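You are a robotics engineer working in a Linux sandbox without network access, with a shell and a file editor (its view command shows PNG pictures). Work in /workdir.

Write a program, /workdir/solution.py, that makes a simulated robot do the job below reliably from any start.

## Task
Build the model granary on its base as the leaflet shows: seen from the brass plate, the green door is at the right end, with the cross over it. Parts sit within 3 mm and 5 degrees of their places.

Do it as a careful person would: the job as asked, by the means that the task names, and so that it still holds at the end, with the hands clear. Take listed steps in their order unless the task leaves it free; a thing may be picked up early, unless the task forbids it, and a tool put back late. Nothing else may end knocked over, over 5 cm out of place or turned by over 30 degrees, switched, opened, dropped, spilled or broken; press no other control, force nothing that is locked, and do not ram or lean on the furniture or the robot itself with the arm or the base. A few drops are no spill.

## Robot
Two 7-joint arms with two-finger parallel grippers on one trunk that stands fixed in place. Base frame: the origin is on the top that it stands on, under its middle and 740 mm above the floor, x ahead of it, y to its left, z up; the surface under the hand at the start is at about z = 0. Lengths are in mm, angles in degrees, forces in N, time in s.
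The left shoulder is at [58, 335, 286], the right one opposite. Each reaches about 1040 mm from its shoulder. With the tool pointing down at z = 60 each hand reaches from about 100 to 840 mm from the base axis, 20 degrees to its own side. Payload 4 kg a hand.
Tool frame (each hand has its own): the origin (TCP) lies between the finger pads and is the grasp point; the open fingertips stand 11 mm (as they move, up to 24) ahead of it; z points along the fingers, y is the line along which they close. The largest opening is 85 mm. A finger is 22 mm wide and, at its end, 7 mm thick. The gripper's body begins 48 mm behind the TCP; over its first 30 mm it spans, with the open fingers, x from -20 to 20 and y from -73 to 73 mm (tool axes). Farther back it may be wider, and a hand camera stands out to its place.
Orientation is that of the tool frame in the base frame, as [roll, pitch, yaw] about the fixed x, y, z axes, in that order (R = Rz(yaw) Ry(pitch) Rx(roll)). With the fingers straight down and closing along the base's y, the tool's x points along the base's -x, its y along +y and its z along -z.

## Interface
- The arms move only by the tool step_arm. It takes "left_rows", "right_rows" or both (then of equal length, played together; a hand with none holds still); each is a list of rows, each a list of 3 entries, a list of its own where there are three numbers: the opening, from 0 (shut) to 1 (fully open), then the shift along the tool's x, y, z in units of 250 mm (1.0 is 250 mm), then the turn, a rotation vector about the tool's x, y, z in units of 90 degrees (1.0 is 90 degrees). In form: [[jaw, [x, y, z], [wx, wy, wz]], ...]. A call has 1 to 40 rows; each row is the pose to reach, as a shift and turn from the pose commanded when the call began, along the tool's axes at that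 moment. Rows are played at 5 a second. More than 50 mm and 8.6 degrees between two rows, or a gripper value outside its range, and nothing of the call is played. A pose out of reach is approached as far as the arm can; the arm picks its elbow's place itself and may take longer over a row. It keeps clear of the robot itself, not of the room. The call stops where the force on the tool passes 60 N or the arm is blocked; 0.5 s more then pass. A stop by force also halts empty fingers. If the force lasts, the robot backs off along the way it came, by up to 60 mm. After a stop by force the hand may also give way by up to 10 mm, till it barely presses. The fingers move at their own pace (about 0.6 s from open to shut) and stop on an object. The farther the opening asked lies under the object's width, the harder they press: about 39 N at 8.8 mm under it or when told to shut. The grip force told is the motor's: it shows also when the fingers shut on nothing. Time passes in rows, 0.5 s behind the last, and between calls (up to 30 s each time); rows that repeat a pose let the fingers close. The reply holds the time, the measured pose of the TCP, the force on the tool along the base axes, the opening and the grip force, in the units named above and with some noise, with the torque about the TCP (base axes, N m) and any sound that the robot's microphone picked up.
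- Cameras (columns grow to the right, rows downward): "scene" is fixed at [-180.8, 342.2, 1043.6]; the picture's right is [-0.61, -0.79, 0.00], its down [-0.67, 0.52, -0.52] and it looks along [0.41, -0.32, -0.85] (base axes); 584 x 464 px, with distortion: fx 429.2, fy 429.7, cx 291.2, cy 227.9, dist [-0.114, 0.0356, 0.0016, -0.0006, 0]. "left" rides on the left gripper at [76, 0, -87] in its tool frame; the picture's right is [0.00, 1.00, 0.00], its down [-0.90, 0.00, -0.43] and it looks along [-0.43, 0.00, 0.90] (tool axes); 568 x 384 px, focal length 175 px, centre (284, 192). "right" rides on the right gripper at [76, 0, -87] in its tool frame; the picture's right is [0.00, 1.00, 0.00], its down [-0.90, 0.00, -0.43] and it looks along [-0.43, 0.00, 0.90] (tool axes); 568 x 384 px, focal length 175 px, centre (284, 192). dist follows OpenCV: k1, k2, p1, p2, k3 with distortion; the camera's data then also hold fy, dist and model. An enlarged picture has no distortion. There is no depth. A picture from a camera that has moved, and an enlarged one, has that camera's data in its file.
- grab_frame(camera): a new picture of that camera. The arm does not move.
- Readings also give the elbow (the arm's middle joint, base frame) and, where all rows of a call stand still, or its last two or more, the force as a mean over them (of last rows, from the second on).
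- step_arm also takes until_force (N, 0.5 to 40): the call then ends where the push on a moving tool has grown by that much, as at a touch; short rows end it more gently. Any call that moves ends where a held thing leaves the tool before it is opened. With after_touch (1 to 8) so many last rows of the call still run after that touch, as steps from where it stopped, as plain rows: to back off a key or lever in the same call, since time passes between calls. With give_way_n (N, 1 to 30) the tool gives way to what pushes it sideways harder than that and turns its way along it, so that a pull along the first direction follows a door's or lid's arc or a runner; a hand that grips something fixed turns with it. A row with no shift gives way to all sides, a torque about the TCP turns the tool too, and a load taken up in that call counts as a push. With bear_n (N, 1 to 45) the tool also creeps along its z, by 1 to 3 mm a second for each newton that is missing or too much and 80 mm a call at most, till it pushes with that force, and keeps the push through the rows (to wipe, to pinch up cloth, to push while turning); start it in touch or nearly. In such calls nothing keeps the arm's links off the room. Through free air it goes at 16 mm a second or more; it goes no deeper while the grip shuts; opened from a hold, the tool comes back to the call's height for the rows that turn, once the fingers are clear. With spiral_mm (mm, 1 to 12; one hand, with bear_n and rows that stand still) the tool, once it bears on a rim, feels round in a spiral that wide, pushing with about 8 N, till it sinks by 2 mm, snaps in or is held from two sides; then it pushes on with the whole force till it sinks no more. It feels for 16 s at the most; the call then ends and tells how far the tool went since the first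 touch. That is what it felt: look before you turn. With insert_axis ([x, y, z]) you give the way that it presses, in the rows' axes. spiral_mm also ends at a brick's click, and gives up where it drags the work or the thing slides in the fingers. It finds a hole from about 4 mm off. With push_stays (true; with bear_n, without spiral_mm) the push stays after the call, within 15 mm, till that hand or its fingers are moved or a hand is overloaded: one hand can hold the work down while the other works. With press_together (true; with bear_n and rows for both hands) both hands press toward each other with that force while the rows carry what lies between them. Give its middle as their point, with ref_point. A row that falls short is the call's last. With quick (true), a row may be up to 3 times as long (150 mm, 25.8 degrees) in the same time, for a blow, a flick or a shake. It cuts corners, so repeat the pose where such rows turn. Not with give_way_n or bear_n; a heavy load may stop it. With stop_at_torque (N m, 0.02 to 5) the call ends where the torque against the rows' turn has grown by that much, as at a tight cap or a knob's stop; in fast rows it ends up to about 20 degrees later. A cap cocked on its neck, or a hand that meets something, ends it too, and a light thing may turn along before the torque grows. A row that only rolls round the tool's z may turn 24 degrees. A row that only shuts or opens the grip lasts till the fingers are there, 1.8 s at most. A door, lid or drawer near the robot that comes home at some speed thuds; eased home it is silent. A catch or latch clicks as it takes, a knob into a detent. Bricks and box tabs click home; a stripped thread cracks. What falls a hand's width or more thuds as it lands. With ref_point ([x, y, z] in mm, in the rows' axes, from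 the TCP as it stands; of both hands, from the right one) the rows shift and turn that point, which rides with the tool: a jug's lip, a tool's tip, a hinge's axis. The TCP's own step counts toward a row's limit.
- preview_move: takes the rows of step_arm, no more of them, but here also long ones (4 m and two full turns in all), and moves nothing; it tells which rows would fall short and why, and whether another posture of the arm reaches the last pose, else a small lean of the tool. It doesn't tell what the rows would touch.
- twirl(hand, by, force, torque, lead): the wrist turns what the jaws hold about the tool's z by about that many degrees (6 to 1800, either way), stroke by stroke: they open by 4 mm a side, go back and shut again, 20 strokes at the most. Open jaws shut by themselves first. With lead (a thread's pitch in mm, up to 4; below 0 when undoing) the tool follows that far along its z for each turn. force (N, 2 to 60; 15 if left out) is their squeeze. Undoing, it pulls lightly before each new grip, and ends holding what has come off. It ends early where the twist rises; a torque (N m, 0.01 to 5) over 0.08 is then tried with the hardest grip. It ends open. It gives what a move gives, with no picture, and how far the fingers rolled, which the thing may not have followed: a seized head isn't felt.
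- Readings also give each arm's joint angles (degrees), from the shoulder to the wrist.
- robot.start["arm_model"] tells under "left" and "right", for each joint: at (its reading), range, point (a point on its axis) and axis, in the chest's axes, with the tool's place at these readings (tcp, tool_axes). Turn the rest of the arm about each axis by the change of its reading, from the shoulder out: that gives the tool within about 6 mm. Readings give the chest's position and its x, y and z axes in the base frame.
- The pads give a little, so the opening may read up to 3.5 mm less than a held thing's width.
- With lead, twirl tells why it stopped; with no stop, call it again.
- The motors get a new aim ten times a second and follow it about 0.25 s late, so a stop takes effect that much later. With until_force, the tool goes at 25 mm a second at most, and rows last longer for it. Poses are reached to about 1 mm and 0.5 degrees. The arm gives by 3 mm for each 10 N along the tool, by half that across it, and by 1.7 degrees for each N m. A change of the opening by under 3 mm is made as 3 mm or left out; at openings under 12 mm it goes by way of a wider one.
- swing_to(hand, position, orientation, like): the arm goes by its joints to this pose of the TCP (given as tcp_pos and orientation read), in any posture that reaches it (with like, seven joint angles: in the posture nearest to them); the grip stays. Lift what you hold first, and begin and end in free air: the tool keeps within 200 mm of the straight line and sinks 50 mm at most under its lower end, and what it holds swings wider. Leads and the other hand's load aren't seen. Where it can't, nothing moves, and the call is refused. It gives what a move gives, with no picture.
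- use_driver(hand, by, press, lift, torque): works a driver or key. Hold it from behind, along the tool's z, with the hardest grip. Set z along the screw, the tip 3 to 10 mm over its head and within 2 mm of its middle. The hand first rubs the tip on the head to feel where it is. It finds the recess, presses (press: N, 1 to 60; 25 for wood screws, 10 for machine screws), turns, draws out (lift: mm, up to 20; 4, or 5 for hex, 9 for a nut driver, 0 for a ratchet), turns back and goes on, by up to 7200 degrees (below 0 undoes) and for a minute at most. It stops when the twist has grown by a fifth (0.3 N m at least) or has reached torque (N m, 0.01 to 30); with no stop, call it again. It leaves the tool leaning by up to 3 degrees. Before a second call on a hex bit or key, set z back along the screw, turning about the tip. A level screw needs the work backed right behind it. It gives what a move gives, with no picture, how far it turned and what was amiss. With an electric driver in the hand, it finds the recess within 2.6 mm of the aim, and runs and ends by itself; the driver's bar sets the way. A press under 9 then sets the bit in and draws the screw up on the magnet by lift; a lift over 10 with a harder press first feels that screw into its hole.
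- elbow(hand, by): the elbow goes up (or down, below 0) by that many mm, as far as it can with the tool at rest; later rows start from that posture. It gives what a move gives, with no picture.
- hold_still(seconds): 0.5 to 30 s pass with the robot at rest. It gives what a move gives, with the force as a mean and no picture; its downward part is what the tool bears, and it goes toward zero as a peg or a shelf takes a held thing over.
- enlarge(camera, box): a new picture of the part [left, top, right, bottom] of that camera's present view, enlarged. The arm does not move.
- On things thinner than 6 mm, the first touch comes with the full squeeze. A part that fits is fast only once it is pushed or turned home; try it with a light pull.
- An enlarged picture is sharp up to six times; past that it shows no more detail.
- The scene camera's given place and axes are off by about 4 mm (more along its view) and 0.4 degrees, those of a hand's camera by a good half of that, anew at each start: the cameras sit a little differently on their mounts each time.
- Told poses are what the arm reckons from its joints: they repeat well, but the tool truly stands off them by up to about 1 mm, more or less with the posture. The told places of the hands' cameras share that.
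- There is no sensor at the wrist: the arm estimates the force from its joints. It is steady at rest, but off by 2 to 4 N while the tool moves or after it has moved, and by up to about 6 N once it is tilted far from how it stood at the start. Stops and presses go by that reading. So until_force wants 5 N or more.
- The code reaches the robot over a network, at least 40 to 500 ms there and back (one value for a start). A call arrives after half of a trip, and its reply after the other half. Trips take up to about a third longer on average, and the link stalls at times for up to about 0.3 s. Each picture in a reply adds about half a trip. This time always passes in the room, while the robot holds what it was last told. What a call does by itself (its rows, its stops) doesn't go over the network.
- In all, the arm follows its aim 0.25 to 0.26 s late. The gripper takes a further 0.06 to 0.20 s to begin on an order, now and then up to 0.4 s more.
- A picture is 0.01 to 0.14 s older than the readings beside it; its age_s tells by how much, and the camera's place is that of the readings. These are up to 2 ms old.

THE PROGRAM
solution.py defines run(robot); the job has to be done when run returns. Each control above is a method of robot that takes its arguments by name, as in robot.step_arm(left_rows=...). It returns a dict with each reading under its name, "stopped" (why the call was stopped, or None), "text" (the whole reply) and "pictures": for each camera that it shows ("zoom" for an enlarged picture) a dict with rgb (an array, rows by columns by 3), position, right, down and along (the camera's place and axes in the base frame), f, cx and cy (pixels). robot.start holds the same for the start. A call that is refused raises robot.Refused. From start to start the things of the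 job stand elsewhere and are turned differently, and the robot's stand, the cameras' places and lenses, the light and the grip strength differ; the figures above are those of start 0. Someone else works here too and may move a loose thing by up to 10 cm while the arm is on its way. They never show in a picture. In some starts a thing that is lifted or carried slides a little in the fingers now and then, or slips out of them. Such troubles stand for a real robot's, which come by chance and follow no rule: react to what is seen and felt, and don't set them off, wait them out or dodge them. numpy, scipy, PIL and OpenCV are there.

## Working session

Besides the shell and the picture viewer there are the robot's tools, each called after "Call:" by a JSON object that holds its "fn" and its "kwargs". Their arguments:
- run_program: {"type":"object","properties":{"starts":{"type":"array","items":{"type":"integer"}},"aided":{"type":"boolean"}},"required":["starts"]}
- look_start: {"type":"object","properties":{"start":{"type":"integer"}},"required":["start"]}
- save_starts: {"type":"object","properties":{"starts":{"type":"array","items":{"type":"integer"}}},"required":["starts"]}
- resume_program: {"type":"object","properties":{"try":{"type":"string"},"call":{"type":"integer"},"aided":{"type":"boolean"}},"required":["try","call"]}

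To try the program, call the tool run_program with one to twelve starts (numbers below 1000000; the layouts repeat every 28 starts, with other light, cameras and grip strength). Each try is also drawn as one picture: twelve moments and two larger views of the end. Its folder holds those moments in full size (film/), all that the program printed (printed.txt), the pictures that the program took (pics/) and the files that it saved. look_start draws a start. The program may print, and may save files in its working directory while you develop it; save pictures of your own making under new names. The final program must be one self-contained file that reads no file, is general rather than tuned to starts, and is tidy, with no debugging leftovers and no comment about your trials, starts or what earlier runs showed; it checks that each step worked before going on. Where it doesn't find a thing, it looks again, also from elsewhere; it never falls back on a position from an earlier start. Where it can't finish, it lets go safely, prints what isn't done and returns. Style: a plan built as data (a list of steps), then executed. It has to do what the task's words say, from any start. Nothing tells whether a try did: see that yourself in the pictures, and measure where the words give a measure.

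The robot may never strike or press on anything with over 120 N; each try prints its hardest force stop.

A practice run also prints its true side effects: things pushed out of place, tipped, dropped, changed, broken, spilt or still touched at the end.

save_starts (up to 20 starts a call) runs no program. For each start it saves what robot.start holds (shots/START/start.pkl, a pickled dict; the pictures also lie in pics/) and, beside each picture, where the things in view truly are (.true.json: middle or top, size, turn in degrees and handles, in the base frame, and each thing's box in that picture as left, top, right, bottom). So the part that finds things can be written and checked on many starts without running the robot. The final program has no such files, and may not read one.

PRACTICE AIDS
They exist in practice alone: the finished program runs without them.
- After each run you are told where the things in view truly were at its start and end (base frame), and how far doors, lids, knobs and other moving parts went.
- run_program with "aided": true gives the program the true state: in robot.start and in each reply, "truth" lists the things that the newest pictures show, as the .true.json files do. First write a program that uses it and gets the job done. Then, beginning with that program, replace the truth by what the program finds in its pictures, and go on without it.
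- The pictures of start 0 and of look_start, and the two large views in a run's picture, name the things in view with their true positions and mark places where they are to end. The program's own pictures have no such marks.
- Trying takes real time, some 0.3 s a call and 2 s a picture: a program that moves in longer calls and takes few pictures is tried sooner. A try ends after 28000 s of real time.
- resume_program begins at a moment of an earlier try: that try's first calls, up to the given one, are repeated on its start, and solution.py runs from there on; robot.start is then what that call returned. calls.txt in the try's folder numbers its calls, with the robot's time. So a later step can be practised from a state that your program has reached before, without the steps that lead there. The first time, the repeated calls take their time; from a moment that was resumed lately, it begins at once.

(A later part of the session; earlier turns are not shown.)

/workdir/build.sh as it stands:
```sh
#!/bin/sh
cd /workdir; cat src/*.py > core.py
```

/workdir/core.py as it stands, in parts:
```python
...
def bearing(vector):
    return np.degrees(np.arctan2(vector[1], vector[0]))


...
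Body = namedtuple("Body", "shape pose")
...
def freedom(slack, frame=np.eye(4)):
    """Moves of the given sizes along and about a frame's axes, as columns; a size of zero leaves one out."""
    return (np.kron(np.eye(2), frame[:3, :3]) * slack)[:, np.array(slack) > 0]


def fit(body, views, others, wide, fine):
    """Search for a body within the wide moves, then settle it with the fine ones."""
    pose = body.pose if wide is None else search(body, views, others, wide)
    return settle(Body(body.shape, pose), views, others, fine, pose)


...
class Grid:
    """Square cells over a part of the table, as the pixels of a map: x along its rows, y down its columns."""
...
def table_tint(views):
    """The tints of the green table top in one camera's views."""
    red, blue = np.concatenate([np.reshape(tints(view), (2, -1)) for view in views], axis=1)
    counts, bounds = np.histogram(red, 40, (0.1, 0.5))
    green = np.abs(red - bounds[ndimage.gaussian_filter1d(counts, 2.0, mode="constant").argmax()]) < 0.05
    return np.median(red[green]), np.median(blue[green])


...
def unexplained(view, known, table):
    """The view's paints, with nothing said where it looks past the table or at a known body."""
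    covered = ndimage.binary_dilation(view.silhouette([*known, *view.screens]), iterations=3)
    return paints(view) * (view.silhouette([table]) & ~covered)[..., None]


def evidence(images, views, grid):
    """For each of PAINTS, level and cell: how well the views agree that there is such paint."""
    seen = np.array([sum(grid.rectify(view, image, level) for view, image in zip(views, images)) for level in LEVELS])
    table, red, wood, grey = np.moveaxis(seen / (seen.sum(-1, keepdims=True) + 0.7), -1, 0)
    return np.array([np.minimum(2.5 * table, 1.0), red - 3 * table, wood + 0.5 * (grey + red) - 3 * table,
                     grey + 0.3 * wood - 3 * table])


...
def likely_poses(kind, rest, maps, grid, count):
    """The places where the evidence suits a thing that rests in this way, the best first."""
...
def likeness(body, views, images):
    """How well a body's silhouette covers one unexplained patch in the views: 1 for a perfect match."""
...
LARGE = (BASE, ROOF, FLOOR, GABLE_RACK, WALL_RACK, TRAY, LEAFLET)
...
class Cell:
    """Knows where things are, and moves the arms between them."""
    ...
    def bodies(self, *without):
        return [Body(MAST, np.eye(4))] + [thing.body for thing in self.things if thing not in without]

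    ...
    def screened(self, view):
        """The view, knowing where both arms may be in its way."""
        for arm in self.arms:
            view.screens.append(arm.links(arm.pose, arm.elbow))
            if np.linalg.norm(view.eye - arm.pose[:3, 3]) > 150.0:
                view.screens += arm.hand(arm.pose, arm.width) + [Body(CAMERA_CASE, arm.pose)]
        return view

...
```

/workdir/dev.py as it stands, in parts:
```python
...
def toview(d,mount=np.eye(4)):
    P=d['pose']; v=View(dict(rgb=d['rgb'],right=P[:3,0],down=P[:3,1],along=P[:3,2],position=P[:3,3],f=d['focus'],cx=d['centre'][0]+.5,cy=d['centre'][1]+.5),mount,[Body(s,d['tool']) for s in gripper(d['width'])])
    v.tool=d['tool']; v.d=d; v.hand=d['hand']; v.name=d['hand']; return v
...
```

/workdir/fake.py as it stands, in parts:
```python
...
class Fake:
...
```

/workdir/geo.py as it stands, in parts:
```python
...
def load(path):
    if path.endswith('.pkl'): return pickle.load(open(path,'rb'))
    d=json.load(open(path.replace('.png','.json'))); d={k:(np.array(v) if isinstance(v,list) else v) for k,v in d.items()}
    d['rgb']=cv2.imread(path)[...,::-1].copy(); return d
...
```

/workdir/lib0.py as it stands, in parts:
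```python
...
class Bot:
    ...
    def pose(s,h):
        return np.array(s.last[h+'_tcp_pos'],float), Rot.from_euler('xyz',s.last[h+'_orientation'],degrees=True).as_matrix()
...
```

```bash
cd /workdir && cat src/g_find.py src/h_cell.py; cat dev.py devlog.py fake.py t6.py t7.py e8.py
```

```text
# ---------------------------------------------------------------- finding things on the table

LEVELS = (3.0, 9.0, 15.0, 27.0, 43.0, 56.0, 68.0)
PAINTS = ("table", "red", "wood", "grey")


def paints(view):
    """For each pixel, how much it looks like each of PAINTS."""
    if view.paints is None:
        red, blue = np.subtract(tints(view), np.reshape(view.tint, (2, 1, 1)), dtype=np.float32)
        table, brick = np.clip((red + 0.17) / 0.1, 0, 1), np.clip((-0.47 - red) / 0.12, 0, 1)
        wood = np.clip(blue / 0.1, 0, 1) * (1 - table - brick)
        view.paints = np.dstack([table, brick, wood, 1 - table - brick - wood])
    return view.paints


def unexplained(view, known, table):
    """The view's paints, with nothing said where it looks past the table or at a known body."""
    covered = ndimage.binary_dilation(view.silhouette([*known, *view.screens]), iterations=3)
    return paints(view) * (view.silhouette([table]) & ~covered)[..., None]


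def evidence(images, views, grid):
    """For each of PAINTS, level and cell: how well the views agree that there is such paint."""
    seen = np.array([sum(grid.rectify(view, image, level) for view, image in zip(views, images)) for level in LEVELS])
    table, red, wood, grey = np.moveaxis(seen / (seen.sum(-1, keepdims=True) + 0.7), -1, 0)
    return np.array([np.minimum(2.5 * table, 1.0), red - 3 * table, wood + 0.5 * (grey + red) - 3 * table,
                     grey + 0.3 * wood - 3 * table])


def template(kind, rest):
    """Probes in and closely round a resting thing, as rows of x, y, level, paint and weight."""
    things = [(kind, rest)] + [(part, rest @ place) for part, place in kind.cargo]
    corners = np.vstack([carry(pose, part.shape.corners) for part, pose in things])
    dice = np.random.default_rng(0)
    levels = dice.integers(0, np.searchsorted(LEVELS, corners[:, 2].max()), 8000)
    points = np.column_stack([dice.uniform(corners.min(0)[:2] - 10, corners.max(0)[:2] + 10, (8000, 2)), np.take(LEVELS, levels)])
    distances = np.array([part.shape.distance(carry(inverse(pose), points)) for part, pose in things])
    paint = np.take([PAINTS.index(part.paint) for part, _ in things], distances.argmin(0))
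    outside = np.min([part.shape.distance(carry(inverse(pose), points - drop * UP))
                      for part, pose in things for drop in (-20, -10, 0, 10, 20)], axis=0)
    inside, halo = np.flatnonzero(distances.min(0) < -0.7)[:130], np.flatnonzero((outside > 3.5) & (outside < 10))[:110]
    return np.vstack([np.column_stack([points[inside, :2], levels[inside], paint[inside], np.full(len(inside), 0.6 / len(inside))]),
                      np.column_stack([points[halo, :2], levels[halo], 0 * halo, np.full(len(halo), 0.4 / len(halo))])])


def likely_poses(kind, rest, maps, grid, count):
    """The places where the evidence suits a thing that rests in this way, the best first."""
    probes = template(kind, rest)
    middle = probes[probes[:, 3] > 0, :2].mean(0)
    probes[:, :2] -= middle
    extent = np.abs(probes[:, :2]).max()
    pad = int(1.5 * extent / grid.cell) + 6
    padded = np.pad(maps.astype(np.float32), ((0, 0), (0, 0), (pad, pad), (pad, pad)))
    layers = np.ravel_multi_index((probes[:, 3].astype(int), probes[:, 2].astype(int), pad, pad), padded.shape)

    def scores(cells, yaw):
        steps = np.round(carry(turn(z=yaw), probes[:, :3])[:, :2] / grid.cell).astype(int)
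        return padded.ravel()[(cells @ [1, padded.shape[3]])[:, None] + (layers + steps @ [1, padded.shape[3]])] @ probes[:, 4]

    stride = 1 if extent < 60 else 3
    used = np.unique(probes[probes[:, 3] > 0, 2]).astype(int)
    cells = np.argwhere(maps[1:, used, ::stride, ::stride].max((0, 1)) > 0.3)[:, ::-1] * stride
    span = 360.0 / len(kind.symmetries) if rest[2, 2] > 0.99 else 360.0
    yaws = np.arange(0.0, span, 15.0 if extent < 60 else 5.0)
    table = np.array([scores(cells, yaw) for yaw in yaws])
    found = []
    while len(found) < count and table.size and table.max() > 0.3:
        k, cell = np.unravel_index(table.argmax(), table.shape)
        found.append((table[k, cell], shift(*(grid.low + cells[cell] * grid.cell)) @ turn(z=yaws[k]) @ shift(*-middle) @ rest))
        table[:, np.linalg.norm(cells - cells[cell], axis=1) * grid.cell < max(18.0, extent / 2)] = 0.0
    return found


def likeness(body, views, images):
    """How well a body's silhouette covers one unexplained patch in the views: 1 for a perfect match."""
    hit = missed = 0.0
    for view, image in zip(views, images):
        pixels = view.project(carry(body.pose, body.shape.corners))
        if view.shows(pixels).any():
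            low, high = np.maximum(pixels.min(0) - 8, 0).astype(int), (pixels.max(0) + 9).astype(int)
            window = np.s_[low[1]:high[1], low[0]:high[0]]
            inside, table, thing = view.silhouette([body])[window], image[window][..., 0], image[window][..., 1:].sum(-1)
            core = ndimage.binary_erosion(inside)
            ring = ndimage.binary_dilation(inside, iterations=6) & ~ndimage.binary_dilation(inside, iterations=2)
            hit += thing[inside].sum()
            missed += 3 * table[core].sum() + 1.5 * thing[ring].sum()
    return hit / (hit + missed + 100.0)


# ---------------------------------------------------------------- the table with both arms over it

LARGE = (BASE, ROOF, FLOOR, GABLE_RACK, WALL_RACK, TRAY, LEAFLET)
SMALL = (PILLAR,) * 6 + (CAPSTONE,) * 6 + (CROSS, PINNACLE)
SURVEY_HEIGHT = 335.0


class Cell:
    """Knows where things are, and moves the arms between them."""

    def __init__(self, robot):
        self.arms = [Arm(robot, name) for name in ("left", "right")]
        self.things = []
        self.corners = table_outline([View(picture) for picture in robot.start["pictures"].values()])
        self.top = Body(Shape([np.array([[x, y, z] for x, y in self.corners for z in (-1.0, 0.0)])]), np.eye(4))
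        middles = (self.corners + np.roll(self.corners, 1, 0)) / 2
        self.outward = unit(middles - self.corners.mean(0))
        self.rims = (middles * self.outward).sum(1)
        half_widths = np.linalg.norm(middles - self.corners.mean(0), axis=1)
        self.long_sides = half_widths < half_widths.mean()
        self.set_bounds(self.long_sides & (self.rims > 200.0))

    def set_bounds(self, walls):
        """Keep the arms inside those of the table's edges where a wall may stand, and near its ends."""
        self.bounds = self.rims + np.where(walls, -25.0, np.where(self.long_sides, 400.0, 90.0))
        self.rests = {}
        for arm in self.arms:
            poses = [arm.cartesian([290.0, arm.side * azimuth, 350.0, 0.0, 0.0, 0.0]) for azimuth in range(70, -31, -10)]
            self.rests[arm] = next((pose for pose in poses if self.within_bounds(carry(pose, gripper(OPENING)[1].corners), 15.0)), poses[-1])

    def within_bounds(self, points, margin=0.0):
        return (points[..., :2] @ self.outward.T + margin < self.bounds).all()

    def on_table(self, points, margin=0.0):
        return (points[..., :2] @ self.outward.T + margin < self.rims).all(-1)

    def other(self, arm):
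        return self.arms[1 - self.arms.index(arm)]

    def bodies(self, *without):
        return [Body(MAST, np.eye(4))] + [thing.body for thing in self.things if thing not in without]

    def obstacles(self, arm, *without, now=False):
        """What an arm must keep off, the other one being at rest or where it is now: points, and the tall bodies."""
        other = self.other(arm)
        rest = other.aim if now else self.rests[other]
        idle = [other.links(rest, other.postures([rest])[1][0]), Body(gripper(OPENING)[1], rest), Body(CAMERA_CASE, rest)]
        bodies = self.bodies(arm.load, *without) + idle + [Body(arm.column, np.eye(4))]
        cloud = np.vstack([carry(pose, shape.skin(5.0 if shape.radius < 160 else 14.0)) for shape, pose in bodies])
        return cloud[cloud[:, 2] > 1.0], [body for body in bodies[:-1] if body.shape.radius > 160]

    def room(self, arm, pose, hand, obstacles, enough):
        """How near the hand comes to the obstacles, up to enough; below zero if the arm cannot be there."""
        (strain,), (elbow,) = arm.postures([pose])
        forearm = np.linspace(elbow, carry(pose, -WRIST * UP), 5)
        hand = hand + [Body(CAMERA_CASE, pose)]
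        corners = np.vstack([carry(body.pose, body.shape.corners) for body in hand])
        if not (np.isfinite(strain) and self.within_bounds(corners) and self.within_bounds(forearm, 40.0)):
            return -1.0
        if clearance(forearm, obstacles[1], 70.0) < 70.0 or carry(pose, gripper(OPENING)[1].corners)[:, 2].min() < 3.0:
            return -1.0
        low, high = corners.min(0) - enough, corners.max(0) + enough
        cloud = obstacles[0][obstacles[0][:, 2] > low[2]]
        return clearance(cloud[((cloud > low) & (cloud < high)).all(1)], hand, enough)

    def routes(self, arm, goal):
        """Free ways to a pose, the shortest first: up, round the shoulder, and down."""
        start, end = arm.polar_now(), arm.polar(goal)
        obstacles = self.obstacles(arm, now=True)

        def room(pose, enough):
            hand = arm.hand(pose, arm.width)
            lowest = min(carry(body.pose, body.shape.corners)[:, 2].min() for body in hand)
            return min(lowest, self.room(arm, pose, hand, obstacles, enough))

        near_ends = min(room(arm.aim, 12.0), room(goal, 12.0)) - 3.0
        detours = itertools.product((0.0, 35.0, 70.0, 120.0, 180.0, 260.0), (1000.0, 520.0, 400.0, 290.0))
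        for lift, radius in sorted(detours, key=lambda way: way[0] + 1.2 * max(0.0, max(start[0], end[0]) - way[1])):
            if radius == 1000.0 or radius < max(start[0], end[0]):
                high = [arm.raised(polar, max(start[2], end[2]) + lift) for polar in (start, end)]
                drawn = [np.array([min(polar[0], radius), *polar[1:]]) for polar in high]
                legs = [arm.arc(a, b) for a, b in itertools.pairwise([start, high[0], *drawn, high[1], end])]
                if (all(room(pose, 22.0) >= 22.0 for leg in legs[1:4] for pose in leg)
                        and all(room(pose, 12.0) >= near_ends for pose in legs[0] + legs[4])):
                    yield [pose for leg in legs for pose in leg + leg[-1:]][:-1]

    def travel(self, arm, goal):
        if not self.at_rest(self.other(arm)) and goal is not self.rests[arm]:
            self.park(self.other(arm))
        for path in itertools.islice(self.routes(arm, goal), 5):
            if not path or arm.can_follow(path[::-max(2, len(path) // 20)][::-1]):
                stopped = arm.follow(path)
                if stopped:
                    raise Trouble(f"the {arm.name} arm stopped on its way: {stopped}")
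                return
        raise Trouble(f"the {arm.name} arm finds no way to {goal[:3, 3].round()}")

    def at_rest(self, arm):
        return max(apart(arm.aim, self.rests[arm])) < 5.0

    def park(self, arm):
        self.travel(arm, self.rests[arm])

    def stations(self, points, count):
        """Arms and poses, clear above everything, from which the points are all seen from several sides."""
        choices = []
        for arm in self.arms:
            obstacles = self.obstacles(arm)
            rings = ((270.0, 12.0), (300.0, -5.0), (430.0, 0.0), (580.0, 0.0), (760.0, -25.0))
            for (radius, lean), azimuth, spin in itertools.product(rings, range(-75, 106, 20), (0.0, -80.0, 80.0)):
                pose = arm.cartesian([radius, arm.side * azimuth, SURVEY_HEIGHT, 0.0, lean, spin])
                if pose[1, 3] * arm.side > -60.0 and pose[0, 3] > 0.0:
                    view = arm.view_from(pose)
                    pixels, steepness = view.project(points), -unit(points - view.eye)[:, 2]
                    seen = view.shows(pixels, 25) & (pixels[:, 1] < 205)
                    if seen.any() and self.room(arm, pose, view.screens, obstacles, 30.0) >= 30.0:
                        seen &= ~hidden(view.eye, points, obstacles[1] + [Body(arm.column, np.eye(4))])
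                        choices.append((arm, pose, seen * np.clip((steepness - 0.5) / 0.25, 0, 1), view.eye))
        sights, eyes = (np.array([choice[k] for choice in choices]) for k in (2, 3))
        chosen, covered, fresh = [], np.zeros(len(points)), np.ones(len(choices))
        for _ in range(min(count, len(choices))):
            best = np.argmax(fresh * (sights @ 0.5 ** covered))
            chosen.append(choices[best][:2])
            covered += sights[best]
            fresh *= np.clip(np.linalg.norm(eyes - eyes[best], axis=1) / 160.0, 0, 1)
        return chosen

    def look_round(self, points, count):
        """Wide pictures of the points from several stations, as lists by arm."""
        views = {arm: [] for arm in self.arms}
        stations = self.stations(points, count)
        while stations:
            def effort(k):
                arm, pose = stations[k]
                change = (arm.polar(pose) - arm.polar_now()) * [1.0, 8.0, 1.0, 5.0, 5.0, 5.0]
                return np.linalg.norm(change) + 5000.0 * self.at_rest(arm)

            arm, pose = stations.pop(min(range(len(stations)), key=effort))
            try:
                self.travel(arm, pose)
            except Trouble:
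                continue
            for half, shown in zip(([0, 20, 284, 212], [284, 20, 568, 212]), (np.less, np.greater)):
                if shown(arm.view_from(pose).project(points)[:, 0], 284).any():
                    views[arm].append(self.screened(arm.enlarge(half)))
        return views

    def spots(self, spacing):
        """Points all over that part of the table which the arms reach."""
        points = Grid(self.corners.min(0), self.corners.max(0), spacing).points.reshape(-1, 2)
        points = np.column_stack([points, np.zeros(len(points))])
        nearest = np.min([np.linalg.norm(points[:, :2] - arm.shoulder[:2], axis=1) for arm in self.arms], axis=0)
        return points[self.on_table(points, 20.0) & (nearest < 1040.0) & (nearest > 60.0) & (points[:, 0] > -40.0)]

    def screened(self, view):
        """The view, knowing where both arms may be in its way."""
        for arm in self.arms:
            view.screens.append(arm.links(arm.pose, arm.elbow))
            if np.linalg.norm(view.eye - arm.pose[:3, 3]) > 150.0:
                view.screens += arm.hand(arm.pose, arm.width) + [Body(CAMERA_CASE, arm.pose)]
        return view

    def first_survey(self):
        """Look over the whole table with both hands; returns each arm's views."""
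        for arm in self.arms:
            start = arm.polar_now()
            high = arm.raised(start, max(start[2], SURVEY_HEIGHT))
            arm.follow(arm.arc(start, high) + arm.arc(high, high * [1, 1, 1, 0, 0, 0]))
            arm.raise_elbow()
        return self.look_round(self.spots(40.0), 15)


from core import *
import pickle, glob
from scipy.optimize import least_squares
np.set_printoptions(precision=2,suppress=True,linewidth=160)
def loadview(f,mount=np.eye(4)):
    d=pickle.load(open(f,'rb')); P=d['pose']
    v=View(dict(rgb=d['rgb'],right=P[:3,0],down=P[:3,1],along=P[:3,2],position=P[:3,3],f=d['focus'],cx=d['centre'][0]+.5,cy=d['centre'][1]+.5),mount,[Body(s,d['tool']) for s in gripper(d['width'])])
    v.told=P; v.tool=d['tool']; v.name=f.split('/')[-1][:-4]; v.d=d; return v
def draw(v,bodies,sc=1,others=(),col=(255,0,255),gain=1.0):
    im=cv2.resize(v.rgb,None,fx=sc,fy=sc,interpolation=cv2.INTER_CUBIC) if sc!=1 else v.rgb.copy()
    if gain!=1: im=np.clip(im*float(gain),0,255).astype(np.uint8)
    for b in bodies:
        P,_=edge_points(b,v,[o for o in bodies if o is not b]+list(others),5.0/sc)
        for u in v.project(P): cv2.circle(im,tuple(np.round(((u+.5)*sc-.5)*8).astype(int)),5,col,-1,cv2.LINE_AA,3)
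    cv2.putText(im,getattr(v,'name',''),(3,14),0,.5,(255,255,0),1)
    return im
def sheet(ims,n,out='v/a.png',sc=1):
    ims=list(ims)
    while len(ims)%n: ims.append(ims[0]*0)
    im=np.vstack([np.hstack(ims[i:i+n]) for i in range(0,len(ims),n)])
    if sc!=1: im=cv2.resize(im,None,fx=sc,fy=sc,interpolation=cv2.INTER_AREA)
    cv2.imwrite(out,im[...,::-1])
def vray(v,u,w): return unit(v.pose[:3,:3]@np.array([(u-v.centre[0])/v.focus,(w-v.centre[1])/v.focus,1]))
def vonz(v,u,w,z): d=vray(v,u,w); return v.eye+d*(z-v.eye[2])/d[2]
def vtri(*obs):
    A=np.zeros((3,3)); b=np.zeros(3)
    for v,u,w in obs:
        d=vray(v,u,w); M=np.eye(3)-np.outer(d,d); A+=M; b+=M@v.eye
    return np.linalg.solve(A,b)
def ba(fn,par,pose,views,slack=(1,1,0,0,0,1),mount=None,fixed=(),reaches=(10,6,4,3),pervis=0.4,others=()):
    """fit shape parameters, pose, (mount) and a small offset per camera pose"""
    par=dict(par); keys=[k for k in par if k not in fixed]; ax=freedom(slack,pose)
    groups=sorted({tuple(v.tool[:3,3].round(0)) for v in views}); gi=[groups.index(tuple(v.tool[:3,3].round(0))) for v in views]
    base=[v.told if mount is not None else v.pose.copy() for v in views]
    x0=np.concatenate([[par[k] for k in keys],np.zeros(ax.shape[1]),np.zeros(6),np.zeros(3*len(groups))]); x=x0.copy()
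    n1=len(keys); n2=n1+ax.shape[1]; cache={}
    def state(x):
        key=tuple(x[:n1])
        if key not in cache: cache[key]=fn(**{**par,**dict(zip(keys,x[:n1]))})
        M=nudge(np.eye(4),x[n2:n2+6]) if mount is not None else np.eye(4)
        for v,b,g in zip(views,base,gi):
            v.pose=shift(*x[n2+6+3*g:n2+9+3*g])@b@M; v.eye=v.pose[:3,3]
        return Body(cache[key],nudge(pose,ax@x[n1:n2])),M
    for reach in reaches:
        body,_=state(x); meas=[]
        for v in views:
            t=trace(body,v,list(others),reach,9.0)
            if t is None: meas.append(None); continue
            o,m=nearest_edges(t); k=m>.3
            meas.append((t.pixels[k]+t.normals[k]*o[k,None],t.points[k],np.sqrt(m[k]),t.normals[k]))
        def res(x):
            body,_=state(x); E=carry(body.pose,body.shape.edges[:,:2]); out=[]
            for v,m in zip(views,meas):
                if m is None or not len(m[0]): continue
                px,P,w,nr=m; d=E[:,1]-E[:,0]; Q=v.project(E); dq=unit(Q[:,1]-Q[:,0])
                t=np.clip(((P[:,None]-E[:,0])*d).sum(2)/(d*d).sum(1),0,1)
                dist=np.linalg.norm(P[:,None]-E[:,0]-t[...,None]*d,axis=2)+5*np.abs(nr@dq.T)
                e=dist.argmin(1); n=dq[e]@np.array([[0,1],[-1,0.]]); n*=np.sign((n*nr).sum(1))[:,None]
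                out.append(((px-Q[e,0])*n).sum(1)*w)
            out+= [(x[:n1]-x0[:n1])/10,x[n2:n2+6]/[3,3,3,.3,.3,.3],x[n2+6:]/pervis*3]
            return np.concatenate(out)
        for it in range(4):
            r=res(x); J=np.stack([(res(x+1e-2*e)-r)/1e-2 for e in np.eye(len(x))],1); J[np.abs(J)>60]=0
            w=1/(1+(r/(reach/4))**2); npri=len(x)-ax.shape[1]; w[-npri:]=1
            x=x-np.linalg.solve((J.T*w)@J+1e-3*np.eye(len(x)),(J.T*w)@r)
    body,M=state(x); par.update(zip(keys,x[:n1]))
    print({k:round(float(v),2) for k,v in par.items()}); print('pose',body.pose[:3,3],offset(np.eye(4),body.pose)[3:],'medres',np.median(np.abs(r)).round(2),'view offs rms',x[n2+6:].std().round(2))
    if mount is not None: print('mount',x[n2:n2+6], 'offs',x[n2+6:])
    return par,body,M
def toview(d,mount=np.eye(4)):
    P=d['pose']; v=View(dict(rgb=d['rgb'],right=P[:3,0],down=P[:3,1],along=P[:3,2],position=P[:3,3],f=d['focus'],cx=d['centre'][0]+.5,cy=d['centre'][1]+.5),mount,[Body(s,d['tool']) for s in gripper(d['width'])])
    v.tool=d['tool']; v.d=d; v.hand=d['hand']; v.name=d['hand']; return v
def survey(s):
    D=pickle.load(open(sorted(glob.glob(f'runs/*_start{s}/survey.pkl'))[-1],'rb'))
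    return [toview(d) for d in D if 'fingers' not in d],[toview(d) for d in D if 'fingers' in d]
def truth(s):
    import json
    return json.load(open(glob.glob(f'shots/{s%28}/pics/*scene.true.json')[0]))['things']


# ---- dev only
import pickle, time, sys
np.set_printoptions(precision=2, suppress=True, linewidth=200)
def viewdict(v):
    return dict(rgb=v.rgb, pose=v.told, focus=v.focus, centre=v.centre, mount=inverse(v.told) @ v.pose, tint=v.tint, **getattr(v, 'extra', {}))
_enlarge = Arm.enlarge
_count = [0]
def enlarge(self, box_):
    v = _enlarge(self, box_)
    v.extra = dict(hand=self.name, tool=self.pose, width=self.width, arms=[(a.pose, a.elbow, a.width) for a in ARMS], n=_count[0])
    _count[0] += 1
    return v
Arm.enlarge = enlarge
ARMS = []
_init = Arm.__init__
def init(self, *a):
    _init(self, *a); ARMS.append(self)
Arm.__init__ = init
from dev import *
class Fake:
    "kinematic stand-in for the robot"
    class Refused(Exception): pass
    def __init__(s,start):
        s.start=pickle.load(open(f'/workdir/shots/{start%28}/start.pkl','rb')); s.state=dict(s.start); s.t=0; s.cell=None
    def elbow(s,**k): return dict(s.state,stopped=None)
    def preview_move(s,**k): return {}
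    def step_arm(s,**k):
        for arm in s.cell.arms:
            rows=k.get(arm.name+'_rows')
            if rows:
                for a,b in zip([[0,[0]*3,[0]*3]]+rows,rows):
                    assert np.linalg.norm(np.subtract(a[1],b[1]))*250<50 and np.degrees((Rotation.from_rotvec(np.multiply(a[2],np.pi/2)).inv()*Rotation.from_rotvec(np.multiply(b[2],np.pi/2))).magnitude())<8.6,(a,b)
                j,p,w=rows[-1]; P=arm.aim@shift(*np.multiply(p,250))@turn(*np.multiply(w,90)); s.t+=.2*len(rows)+.7
                n=arm.name; s.state[n+'_tcp_pos']=P[:3,3]; s.state[n+'_orientation']=Rotation.from_matrix(P[:3,:3]).as_euler('xyz',degrees=True)
                s.state[n+'_gripper_width']=j*85; s.state[n+'_elbow']=arm.postures([P])[1][0]
                s.state[n+'_joint angles']=[0,0,0,0,0,0,-arm.side*arm.polar(P)[5]]
        return dict(s.state,stopped=None)
    def enlarge(s,camera,box):
        arm=[a for a in s.cell.arms if a.name==camera][0]; k=568/(box[2]-box[0])
        return {'pictures':{'zoom':dict(zip(("right","down","along","position"),(arm.pose@LENS)[:3].T),rgb=np.zeros((384,568,3),np.uint8),f=175.3*k,cx=(284-box[0])*k,cy=(192-box[1])*k)}}
def fakecell(s):
    r=Fake(s); c=Cell(r); r.cell=c; return r,c
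from dev import *
import sys,time
s=int(sys.argv[1]); V,F=survey(s)
d=pickle.load(open(f'shots/{s}/start.pkl','rb')); C=table_outline([View(p) for p in d['pictures'].values()])
for h in('left','right'):
    t=table_tint([v for v in V if v.hand==h])
    for v in V:
        if v.hand==h: v.tint=t
table=Body(Shape([np.array([[*c,z] for c in C for z in(-1,0)])]),np.eye(4))
known=[Body(MAST,np.eye(4))]+[Body(Shape([loft(circle(100,0,60,y,12),circle(100,330,60,y,12))]),np.eye(4)) for y in(-330,330)]
grid=Grid(C.min(0),C.max(0),2.5)
t=time.time()
E=evidence([unexplained(v,known,table) for v in V],V,grid)
B=[]
for k in (LEAFLET,BASE,ROOF,FLOOR,WALL_RACK,GABLE_RACK,TRAY):
    sc,P=likely_poses(k,k.rests[0],E,grid,1)[0]
    f=fit(Body(k.shape,P),V,[Body(p.shape,P@q) for p,q in k.cargo],freedom((10,10,0,0,0,5)),freedom((5,5,0,0,0,3)))
    B+=[Body(k.shape,f.pose)]+[Body(p.shape,f.pose@q) for p,q in k.cargo]
print(time.time()-t)
ims=[]
for h in('left','right'):
    M=calibrate([v for v in V if v.hand==h],B[1:]); print(h,offset(np.eye(4),M),time.time()-t)
    f=[v for v in F if v.hand==h][0]; f.remount(M); b=f.screens[0]; f.screens=[]
    r=settle(b,[f],[],freedom((2,2,2,0,0,0),b.pose),b.pose); print('fingers',(inverse(b.pose)@r.pose)[:3,3],r.support,r.count)
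    ims.append(draw(f,[b],sc=2,gain=2)[:400])
for b in B:
    print([ (lambda r:(r.pose[:2,3],round(r.support,2),r.count))(settle(b,[v for v in V if v.hand==h],[o for o in B if o is not b],freedom((5,5,0,0,0,3)),b.pose)) for h in('left','right')])
sheet(ims,1)
pickle.dump(([(b.shape,b.pose) for b in B],{v.hand:inverse(v.told)@v.pose for v in V}),open(f'/tmp/big{s}.pkl','wb'))
from dev import *
import sys,time
s=int(sys.argv[1]); V,F=survey(s)
d=pickle.load(open(f'shots/{s}/start.pkl','rb')); C=table_outline([View(p) for p in d['pictures'].values()])
B,M=pickle.load(open(f'/tmp/big{s}.pkl','rb')); B=[Body(*b) for b in B]
for h in('left','right'):
    t=table_tint([v for v in V if v.hand==h])
    for v in V:
        if v.hand==h: v.tint=t; v.remount(M[h])
table=Body(Shape([np.array([[*c,z] for c in C for z in(-1,0)])]),np.eye(4))
known=[Body(MAST,np.eye(4))]+[Body(Shape([loft(circle(100,0,60,y,12),circle(100,330,60,y,12))]),np.eye(4)) for y in(-330,330)]+B
grid=Grid(C.min(0),C.max(0),2.5)
t=time.time()
I=[unexplained(v,known,table) for v in V]
E=evidence(I,V,grid); print(time.time()-t)
out=[]
for k,n in ((PILLAR,8),(CAPSTONE,8),(CROSS,3),(PINNACLE,8)):
  for j,rest in enumerate(k.rests):
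    R=likely_poses(k,rest,E,grid,n if j==0 else 2)
    for sc,P in R:
        W=[v for v in V if v.shows(v.project(P[:3,3]),-30)]
        f=fit(Body(k.shape,P),W,known,freedom((4,4,0,0,0,20) if j==0 else (6,6,3,15,15,15)),freedom((3,3,1,0,0,10) if j==0 else (3,3,3,10,10,10)))
        lk=likeness(Body(k.shape,f.pose),V,I)
        out.append((lk*f.support,k.name,j,sc,f.pose,f.support,lk,f.count))
print(time.time()-t)
for q,n,j,sc,P,su,lk,c in sorted(out,key=lambda o:-o[0])[:30]: print('%.2f'%q,n,j,'sc %.2f'%sc,P[:3,3].round(1),round(bearing(P[:,0])),'su %.2f lk %.2f'%(su,lk),c)
def run(robot):
    c=Cell(robot); W=c.first_survey()
    pickle.dump(dict(start=robot.start,views=[viewdict(v) for w in W.values() for v in w]),open('survey2.pkl','wb'))
    print([len(w) for w in W.values()])
```

View /workdir/start0/pics/000_scene.png

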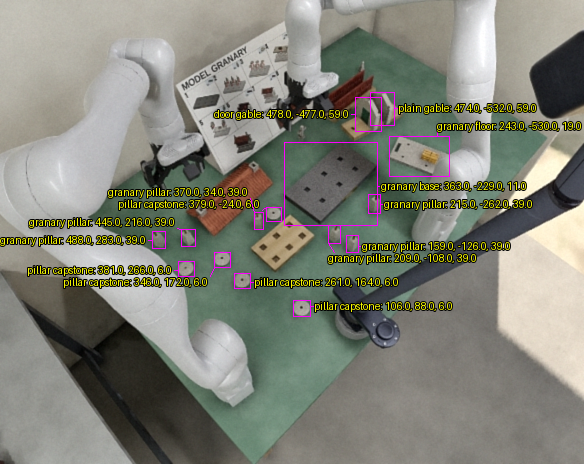

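```bash
cd /workdir && cat >> dev.py <<'EOF'
def survey2(s):
    "fake cell and the views of a saved first survey"
    import fake
    D=pickle.load(open(sorted(glob.glob(f'runs/*_start{s}/survey2.pkl'))[-1],'rb'))
    r=fake.Fake(s); r.start=D['start']; r.state=dict(r.start); c=Cell(r); r.cell=c
    W={a:[] for a in c.arms}
    for d in D['views']:
        v=toview(d)
        for a,(p,e,w) in zip(c.arms,d['arms']): a.pose,a.elbow,a.width=p,e,w
        c.screened(v); W[[a for a in c.arms if a.name==d['hand']][0]].append(v)
    return r,c,W
EOF
cat > t10.py <<'EOF'
from dev import *
import sys,time
for s in map(int,sys.argv[1:]):
    r,c,W=survey2(s)
    for a in W:
        a.tint=table_tint(W[a])
        for v in W[a]: v.tint=a.tint
    V=[v for w in W.values() for v in w]
    known=c.bodies()+[Body(a.column,np.eye(4)) for a in c.arms]
    grid=Grid(c.corners.min(0),c.corners.max(0),2.5)
    t=time.time()
    I=[unexplained(v,known,c.top) for v in V]
    E=evidence(I,V,grid)
    print('start',s,time.time()-t)
    for k in LARGE:
        out=[]
        for sc,P in likely_poses(k,k.rests[0],E,grid,2):
            f=fit(Body(k.shape,P),V,[Body(p.shape,P@q) for p,q in k.cargo],freedom((10,10,0,0,0,5)),freedom((5,5,0,0,0,3)))
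            out.append('sc %.2f su %.2f lk %.2f n %4d (%4.0f %4.0f %4.0f)'%(sc,f.support,likeness(Body(k.shape,f.pose),V,I),f.count,*f.pose[:2,3],bearing(f.pose[:,0])))
        print('  %-11s'%k.name,' | '.join(out))
    print(time.time()-t)
EOF
./build.sh; (python t10.py 0 2 7 10 11 13 > /tmp/a.txt &  python t10.py 15 22 23 24 26 27 > /tmp/b.txt; wait); cat /tmp/a.txt /tmp/b.txt
```

```text
start 0 1.6156032085418701
  base        sc 0.92 su 0.58 lk 0.95 n 1209 ( 365 -227  101) | sc 0.65 su 0.27 lk 0.91 n  956 ( 674 -105   97)
  roof        sc 0.68 su 0.69 lk 0.98 n 1118 ( 506   41  101)
  floor       sc 0.84 su 0.52 lk 0.91 n 1618 ( 245 -532   25) | sc 0.73 su 0.24 lk 0.88 n 1290 ( 380 -205   99)
  gable rack  sc 0.62 su 0.55 lk 0.87 n  549 ( 478 -507   86) | sc 0.52 su 0.48 lk 0.90 n  503 ( 598 -502   98)
  wall rack   sc 0.62 su 0.59 lk 0.91 n  566 ( 598 -508   97) | sc 0.50 su 0.41 lk 0.76 n  558 ( 477 -512   86)
  tray        sc 0.76 su 0.64 lk 0.99 n  398 ( 286   14   98) | sc 0.59 su 0.31 lk 0.73 n  646 ( 289 -517   25)
  leaflet     sc 0.65 su 0.27 lk 0.75 n 1209 ( 708 -184   98) | sc 0.45 su 0.28 lk 0.58 n 1116 ( 691  -85  101)
10.61555552482605
start 2 1.3360261917114258
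  base        sc 0.87 su 0.49 lk 0.94 n 1240 ( 333  202   78) | sc 0.66 su 0.32 lk 0.90 n  776 ( 672  227 -101)
  roof        sc 0.64 su 0.59 lk 0.98 n 1286 ( 571  434   78)
  floor       sc 0.81 su 0.56 lk 0.92 n 1142 ( 152 -140   52) | sc 0.74 su 0.17 lk 0.86 n 1405 ( 346  211   80)
  gable rack  sc 0.60 su 0.48 lk 0.84 n  507 ( 367 -114   71) | sc 0.55 su 0.45 lk 0.88 n  520 ( 503 -182   67)
  wall rack   sc 0.67 su 0.53 lk 0.90 n  554 ( 501 -176   67) | sc 0.47 su 0.37 lk 0.86 n  514 ( 546  431   78)
  tray        sc 0.84 su 0.52 lk 0.95 n  599 ( 346  471   79) | sc 0.57 su 0.32 lk 0.89 n  404 ( 127 -171   53)
  leaflet     sc 0.66 su 0.26 lk 0.70 n 1283 ( 680  152   80) | sc 0.39 su 0.16 lk 0.64 n  951 ( 708   33  114)
10.812030792236328
start 7 0.922227144241333
  base        sc 0.84 su 0.49 lk 0.83 n  845 ( 162  171  -11) | sc 0.69 su 0.31 lk 0.88 n  977 ( 627  324   92)
  roof        sc 0.64 su 0.56 lk 0.96 n  997 ( 484  505   92)
  floor       sc 0.74 su 0.46 lk 0.81 n 1410 ( 277  -56   92) | sc 0.70 su 0.21 lk 0.81 n  963 ( 133  201  167)
  gable rack  sc 0.54 su 0.45 lk 0.77 n  601 ( 406 -103   78) | sc 0.53 su 0.44 lk 0.85 n  608 ( 552  -92   90)
  wall rack   sc 0.62 su 0.46 lk 0.86 n  686 ( 552  -97   91) | sc 0.45 su 0.36 lk 0.73 n  345 ( 453  500   92)
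  tray        sc 0.78 su 0.38 lk 0.89 n  341 ( 257  488   92) | sc 0.59 su 0.30 lk 0.78 n  434 ( 282  -15   91)
  leaflet     sc 0.73 su 0.35 lk 0.74 n 1271 ( 659  248   92) | sc 0.42 su 0.28 lk 0.45 n 1421 ( 663  119   92)
9.572000980377197
start 10 1.3100695610046387
  base        sc 0.87 su 0.52 lk 0.93 n 1256 ( 364 -206  -80) | sc 0.65 su 0.28 lk 0.90 n  960 ( 634  -42  -78)
  roof        sc 0.66 su 0.64 lk 0.95 n 1324 ( 511  246  106)
  floor       sc 0.84 su 0.48 lk 0.90 n 1695 ( 377 -515  100) | sc 0.73 su 0.26 lk 0.89 n 1525 ( 339 -187  100)
  gable rack  sc 0.65 su 0.51 lk 0.84 n  532 ( 520 -496   97) | sc 0.50 su 0.39 lk 0.91 n  366 ( 683 -491  102)
  wall rack   sc 0.60 su 0.52 lk 0.92 n  414 ( 682 -487  102) | sc 0.49 su 0.42 lk 0.76 n  511 ( 521 -502   97)
  tray        sc 0.76 su 0.61 lk 0.97 n  408 ( 281   33  100) | sc 0.58 su 0.36 lk 0.88 n  593 ( 372 -472  100)
  leaflet     sc 0.66 su 0.33 lk 0.76 n 1205 ( 674 -123  103) | sc 0.47 su 0.25 lk 0.62 n 1272 ( 700 -233   99)
10.314436912536621
start 11 0.9516417980194092
  base        sc 0.89 su 0.52 lk 0.94 n 1579 ( 275 -260  100) | sc 0.67 su 0.37 lk 0.91 n 1030 ( 589 -175  -85)
  roof        sc 0.66 su 0.53 lk 0.96 n 1438 ( 428   -8   99)
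  floor       sc 0.80 su 0.50 lk 0.87 n 1363 ( 245 -541   98) | sc 0.75 su 0.22 lk 0.82 n 1728 ( 296 -234  100)
  gable rack  sc 0.56 su 0.63 lk 0.82 n  378 ( 376 -532   82) | sc 0.54 su 0.53 lk 0.90 n  485 ( 523 -602   99)
  wall rack   sc 0.65 su 0.57 lk 0.91 n  577 ( 524 -608   99) | sc 0.48 su 0.42 lk 0.86 n  544 ( 404   -8   99)
  tray        sc 0.76 su 0.56 lk 0.95 n  434 ( 210  -33   94) | sc 0.62 su 0.34 lk 0.84 n  569 ( 245 -503   98)
  leaflet     sc 0.70 su 0.29 lk 0.79 n 1099 ( 626 -254   95) | sc 0.36 su 0.16 lk 0.73 n 1127 ( 680 -136   70)
10.377348899841309
start 13 1.3449881076812744
  base        sc 0.91 su 0.55 lk 0.95 n 1067 ( 324 -120  -75) | sc 0.64 su 0.30 lk 0.91 n  884 ( 630   15  -75)
  roof        sc 0.68 su 0.60 lk 0.96 n 1348 ( 422  161  113)
  floor       sc 0.80 su 0.49 lk 0.91 n 1504 ( 210 -439   18) | sc 0.73 su 0.25 lk 0.89 n 1249 ( 339  -92  105)
  gable rack  sc 0.64 su 0.60 lk 0.87 n  344 ( 453 -356   89) | sc 0.50 su 0.51 lk 0.90 n  517 ( 583 -402  103)
  wall rack   sc 0.59 su 0.62 lk 0.91 n  509 ( 585 -407  103) | sc 0.50 su 0.46 lk 0.80 n  351 ( 453 -349   89)
  tray        sc 0.80 su 0.63 lk 0.97 n  553 ( 242  147   93) | sc 0.60 su 0.22 lk 0.63 n  401 ( 457 -347   90)
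  leaflet     sc 0.65 su 0.28 lk 0.76 n 1302 ( 674  -49  105) | sc 0.43 su 0.20 lk 0.82 n 1051 ( 711   64   86)
10.276424646377563
start 15 1.3522415161132812
  base        sc 0.91 su 0.51 lk 0.96 n 1274 ( 336   29  -95) | sc 0.69 su 0.29 lk 0.92 n 1178 ( 653   76  -96)
  roof        sc 0.66 su 0.52 lk 0.96 n 1301 ( 520  234   82)
  floor       sc 0.82 su 0.53 lk 0.92 n 1213 ( 145 -178    1) | sc 0.73 su 0.26 lk 0.76 n 1565 ( 361    3   85)
  gable rack  sc 0.56 su 0.50 lk 0.75 n  489 ( 400 -239   85) | sc 0.52 su 0.45 lk 0.90 n  559 ( 493 -308   84)
  wall rack   sc 0.62 su 0.52 lk 0.90 n  590 ( 493 -308   84) | sc 0.48 su 0.32 lk 0.85 n  614 ( 497  242   83)
  tray        sc 0.79 su 0.54 lk 0.94 n  497 ( 302  283   84) | sc 0.55 su 0.45 lk 0.87 n  501 ( 189 -179    0)
  leaflet     sc 0.78 su 0.35 lk 0.86 n 1480 ( 670   -7   85) | sc 0.38 su 0.29 lk 0.53 n 1278 ( 659 -122   85)
10.524115324020386
start 22 1.7694108486175537
  base        sc 0.89 su 0.53 lk 0.95 n 1297 ( 470 -213  156) | sc 0.70 su 0.31 lk 0.90 n 1065 ( 570  128  -31)
  roof        sc 0.65 su 0.60 lk 0.96 n 1064 ( 350   91  146)
  floor       sc 0.80 su 0.63 lk 0.92 n 1468 ( 643 -450   23) | sc 0.74 su 0.22 lk 0.90 n 1507 ( 444 -224  156)
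  gable rack  sc 0.57 su 0.47 lk 0.91 n  469 ( 880 -185  136) | sc 0.49 su 0.59 lk 0.75 n  512 ( 762 -263  148)
  wall rack   sc 0.65 su 0.58 lk 0.93 n  497 ( 885 -188  136) | sc 0.48 su 0.44 lk 0.82 n  447 ( 325   78  146)
  tray        sc 0.74 su 0.45 lk 0.95 n  555 ( 233  -98  149) | sc 0.60 su 0.43 lk 0.70 n  487 ( 867 -155  136)
  leaflet     sc 0.75 su 0.29 lk 0.85 n 1456 ( 652  114  149) | sc 0.36 su 0.14 lk 0.73 n 1075 ( 768  127    4)
11.50625729560852
start 23 1.327178955078125
  base        sc 0.89 su 0.57 lk 0.91 n 1205 ( 346 -218  -82) | sc 0.70 su 0.24 lk 0.90 n  914 ( 654 -103  -85)
  roof        sc 0.65 su 0.48 lk 0.94 n 1268 ( 485   74   97)
  floor       sc 0.81 su 0.45 lk 0.84 n 1161 ( 124 -517   21) | sc 0.73 su 0.25 lk 0.85 n 1323 ( 369 -197   97)
  gable rack  sc 0.61 su 0.53 lk 0.84 n  515 ( 452 -539   83) | sc 0.50 su 0.39 lk 0.87 n  577 ( 587 -548   92)
  wall rack   sc 0.59 su 0.49 lk 0.90 n  586 ( 591 -554   92) | sc 0.48 su 0.26 lk 0.65 n  418 ( 450   83   93)
  tray        sc 0.81 su 0.53 lk 0.92 n  413 ( 269   37   96) | sc 0.60 su 0.34 lk 0.68 n  644 ( 597 -518   92)
  leaflet     sc 0.72 su 0.28 lk 0.76 n 1452 ( 685 -175   96) | sc 0.38 su 0.21 lk 0.55 n 1267 ( 675  -65   95)
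10.729414939880371
start 24 1.1873154640197754
  base        sc 0.90 su 0.50 lk 0.94 n 1473 ( 578   48   -4) | sc 0.67 su 0.37 lk 0.91 n  960 ( 491  344 -177)
  roof        sc 0.65 su 0.57 lk 0.97 n 1452 ( 315  195    4)
  floor       sc 0.83 su 0.56 lk 0.89 n 1448 ( 775 -201   78) | sc 0.73 su 0.20 lk 0.85 n 1497 ( 603   66  173)
  gable rack  sc 0.54 su 0.57 lk 0.76 n  546 ( 863   84  177) | sc 0.53 su 0.46 lk 0.93 n  635 ( 834  238    7)
  wall rack   sc 0.63 su 0.47 lk 0.93 n  701 ( 840  238    7) | sc 0.47 su 0.32 lk 0.83 n  579 ( 312  172  180)
  tray        sc 0.82 su 0.57 lk 0.97 n  549 ( 337  -32    3) | sc 0.56 su 0.37 lk 0.88 n  590 ( 782 -160   78)
  leaflet     sc 0.67 su 0.35 lk 0.73 n 1208 ( 559  372    3) | sc 0.39 su 0.17 lk 0.70 n  951 ( 667  427   33)
10.064860582351685
start 26 1.0398163795471191
  base        sc 0.88 su 0.46 lk 0.95 n 1047 ( 332 -213  -81) | sc 0.67 su 0.26 lk 0.92 n  829 ( 672 -126  -86)
  roof        sc 0.68 su 0.61 lk 0.98 n 1053 ( 494   62   84)
  floor       sc 0.82 su 0.50 lk 0.92 n 1124 ( 132 -524  129) | sc 0.74 su 0.21 lk 0.89 n 1265 ( 351 -192   97)
  gable rack  sc 0.64 su 0.55 lk 0.86 n  432 ( 437 -477   91) | sc 0.48 su 0.39 lk 0.88 n  539 ( 566 -565   82)
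  wall rack   sc 0.57 su 0.44 lk 0.89 n  554 ( 569 -563   82) | sc 0.48 su 0.42 lk 0.79 n  469 ( 437 -471   91)
  tray        sc 0.77 su 0.52 lk 0.97 n  397 ( 292   25   94) | sc 0.59 su 0.31 lk 0.71 n  595 ( 585 -529   82)
  leaflet     sc 0.65 su 0.30 lk 0.71 n 1548 ( 698 -204   94) | sc 0.39 su 0.21 lk 0.71 n  930 ( 740  -59   71)
9.976080179214478
start 27 1.4113080501556396
  base        sc 0.87 su 0.51 lk 0.94 n 1299 ( 597  -78  172) | sc 0.68 su 0.32 lk 0.92 n 1072 ( 556  260  174)
  roof        sc 0.66 su 0.63 lk 0.96 n 1279 ( 358  142  174)
  floor       sc 0.79 su 0.48 lk 0.90 n 1850 ( 909 -322   69) | sc 0.73 su 0.27 lk 0.81 n 1457 ( 581  -51  172)
  gable rack  sc 0.53 su 0.41 lk 0.87 n  438 ( 956  139   -2) | sc 0.49 su 0.49 lk 0.72 n  666 ( 876   -0  179)
  wall rack   sc 0.60 su 0.41 lk 0.87 n  545 ( 961  139  178) | sc 0.48 su 0.42 lk 0.85 n  539 ( 354  114  174)
  tray        sc 0.80 su 0.50 lk 0.95 n  540 ( 341  -88  174) | sc 0.57 su 0.36 lk 0.85 n  738 ( 922 -278   69)
  leaflet     sc 0.67 su 0.24 lk 0.79 n 1185 ( 627  275   -4) | sc 0.39 su 0.19 lk 0.63 n 1078 ( 744  307   27)
10.309620380401611
```

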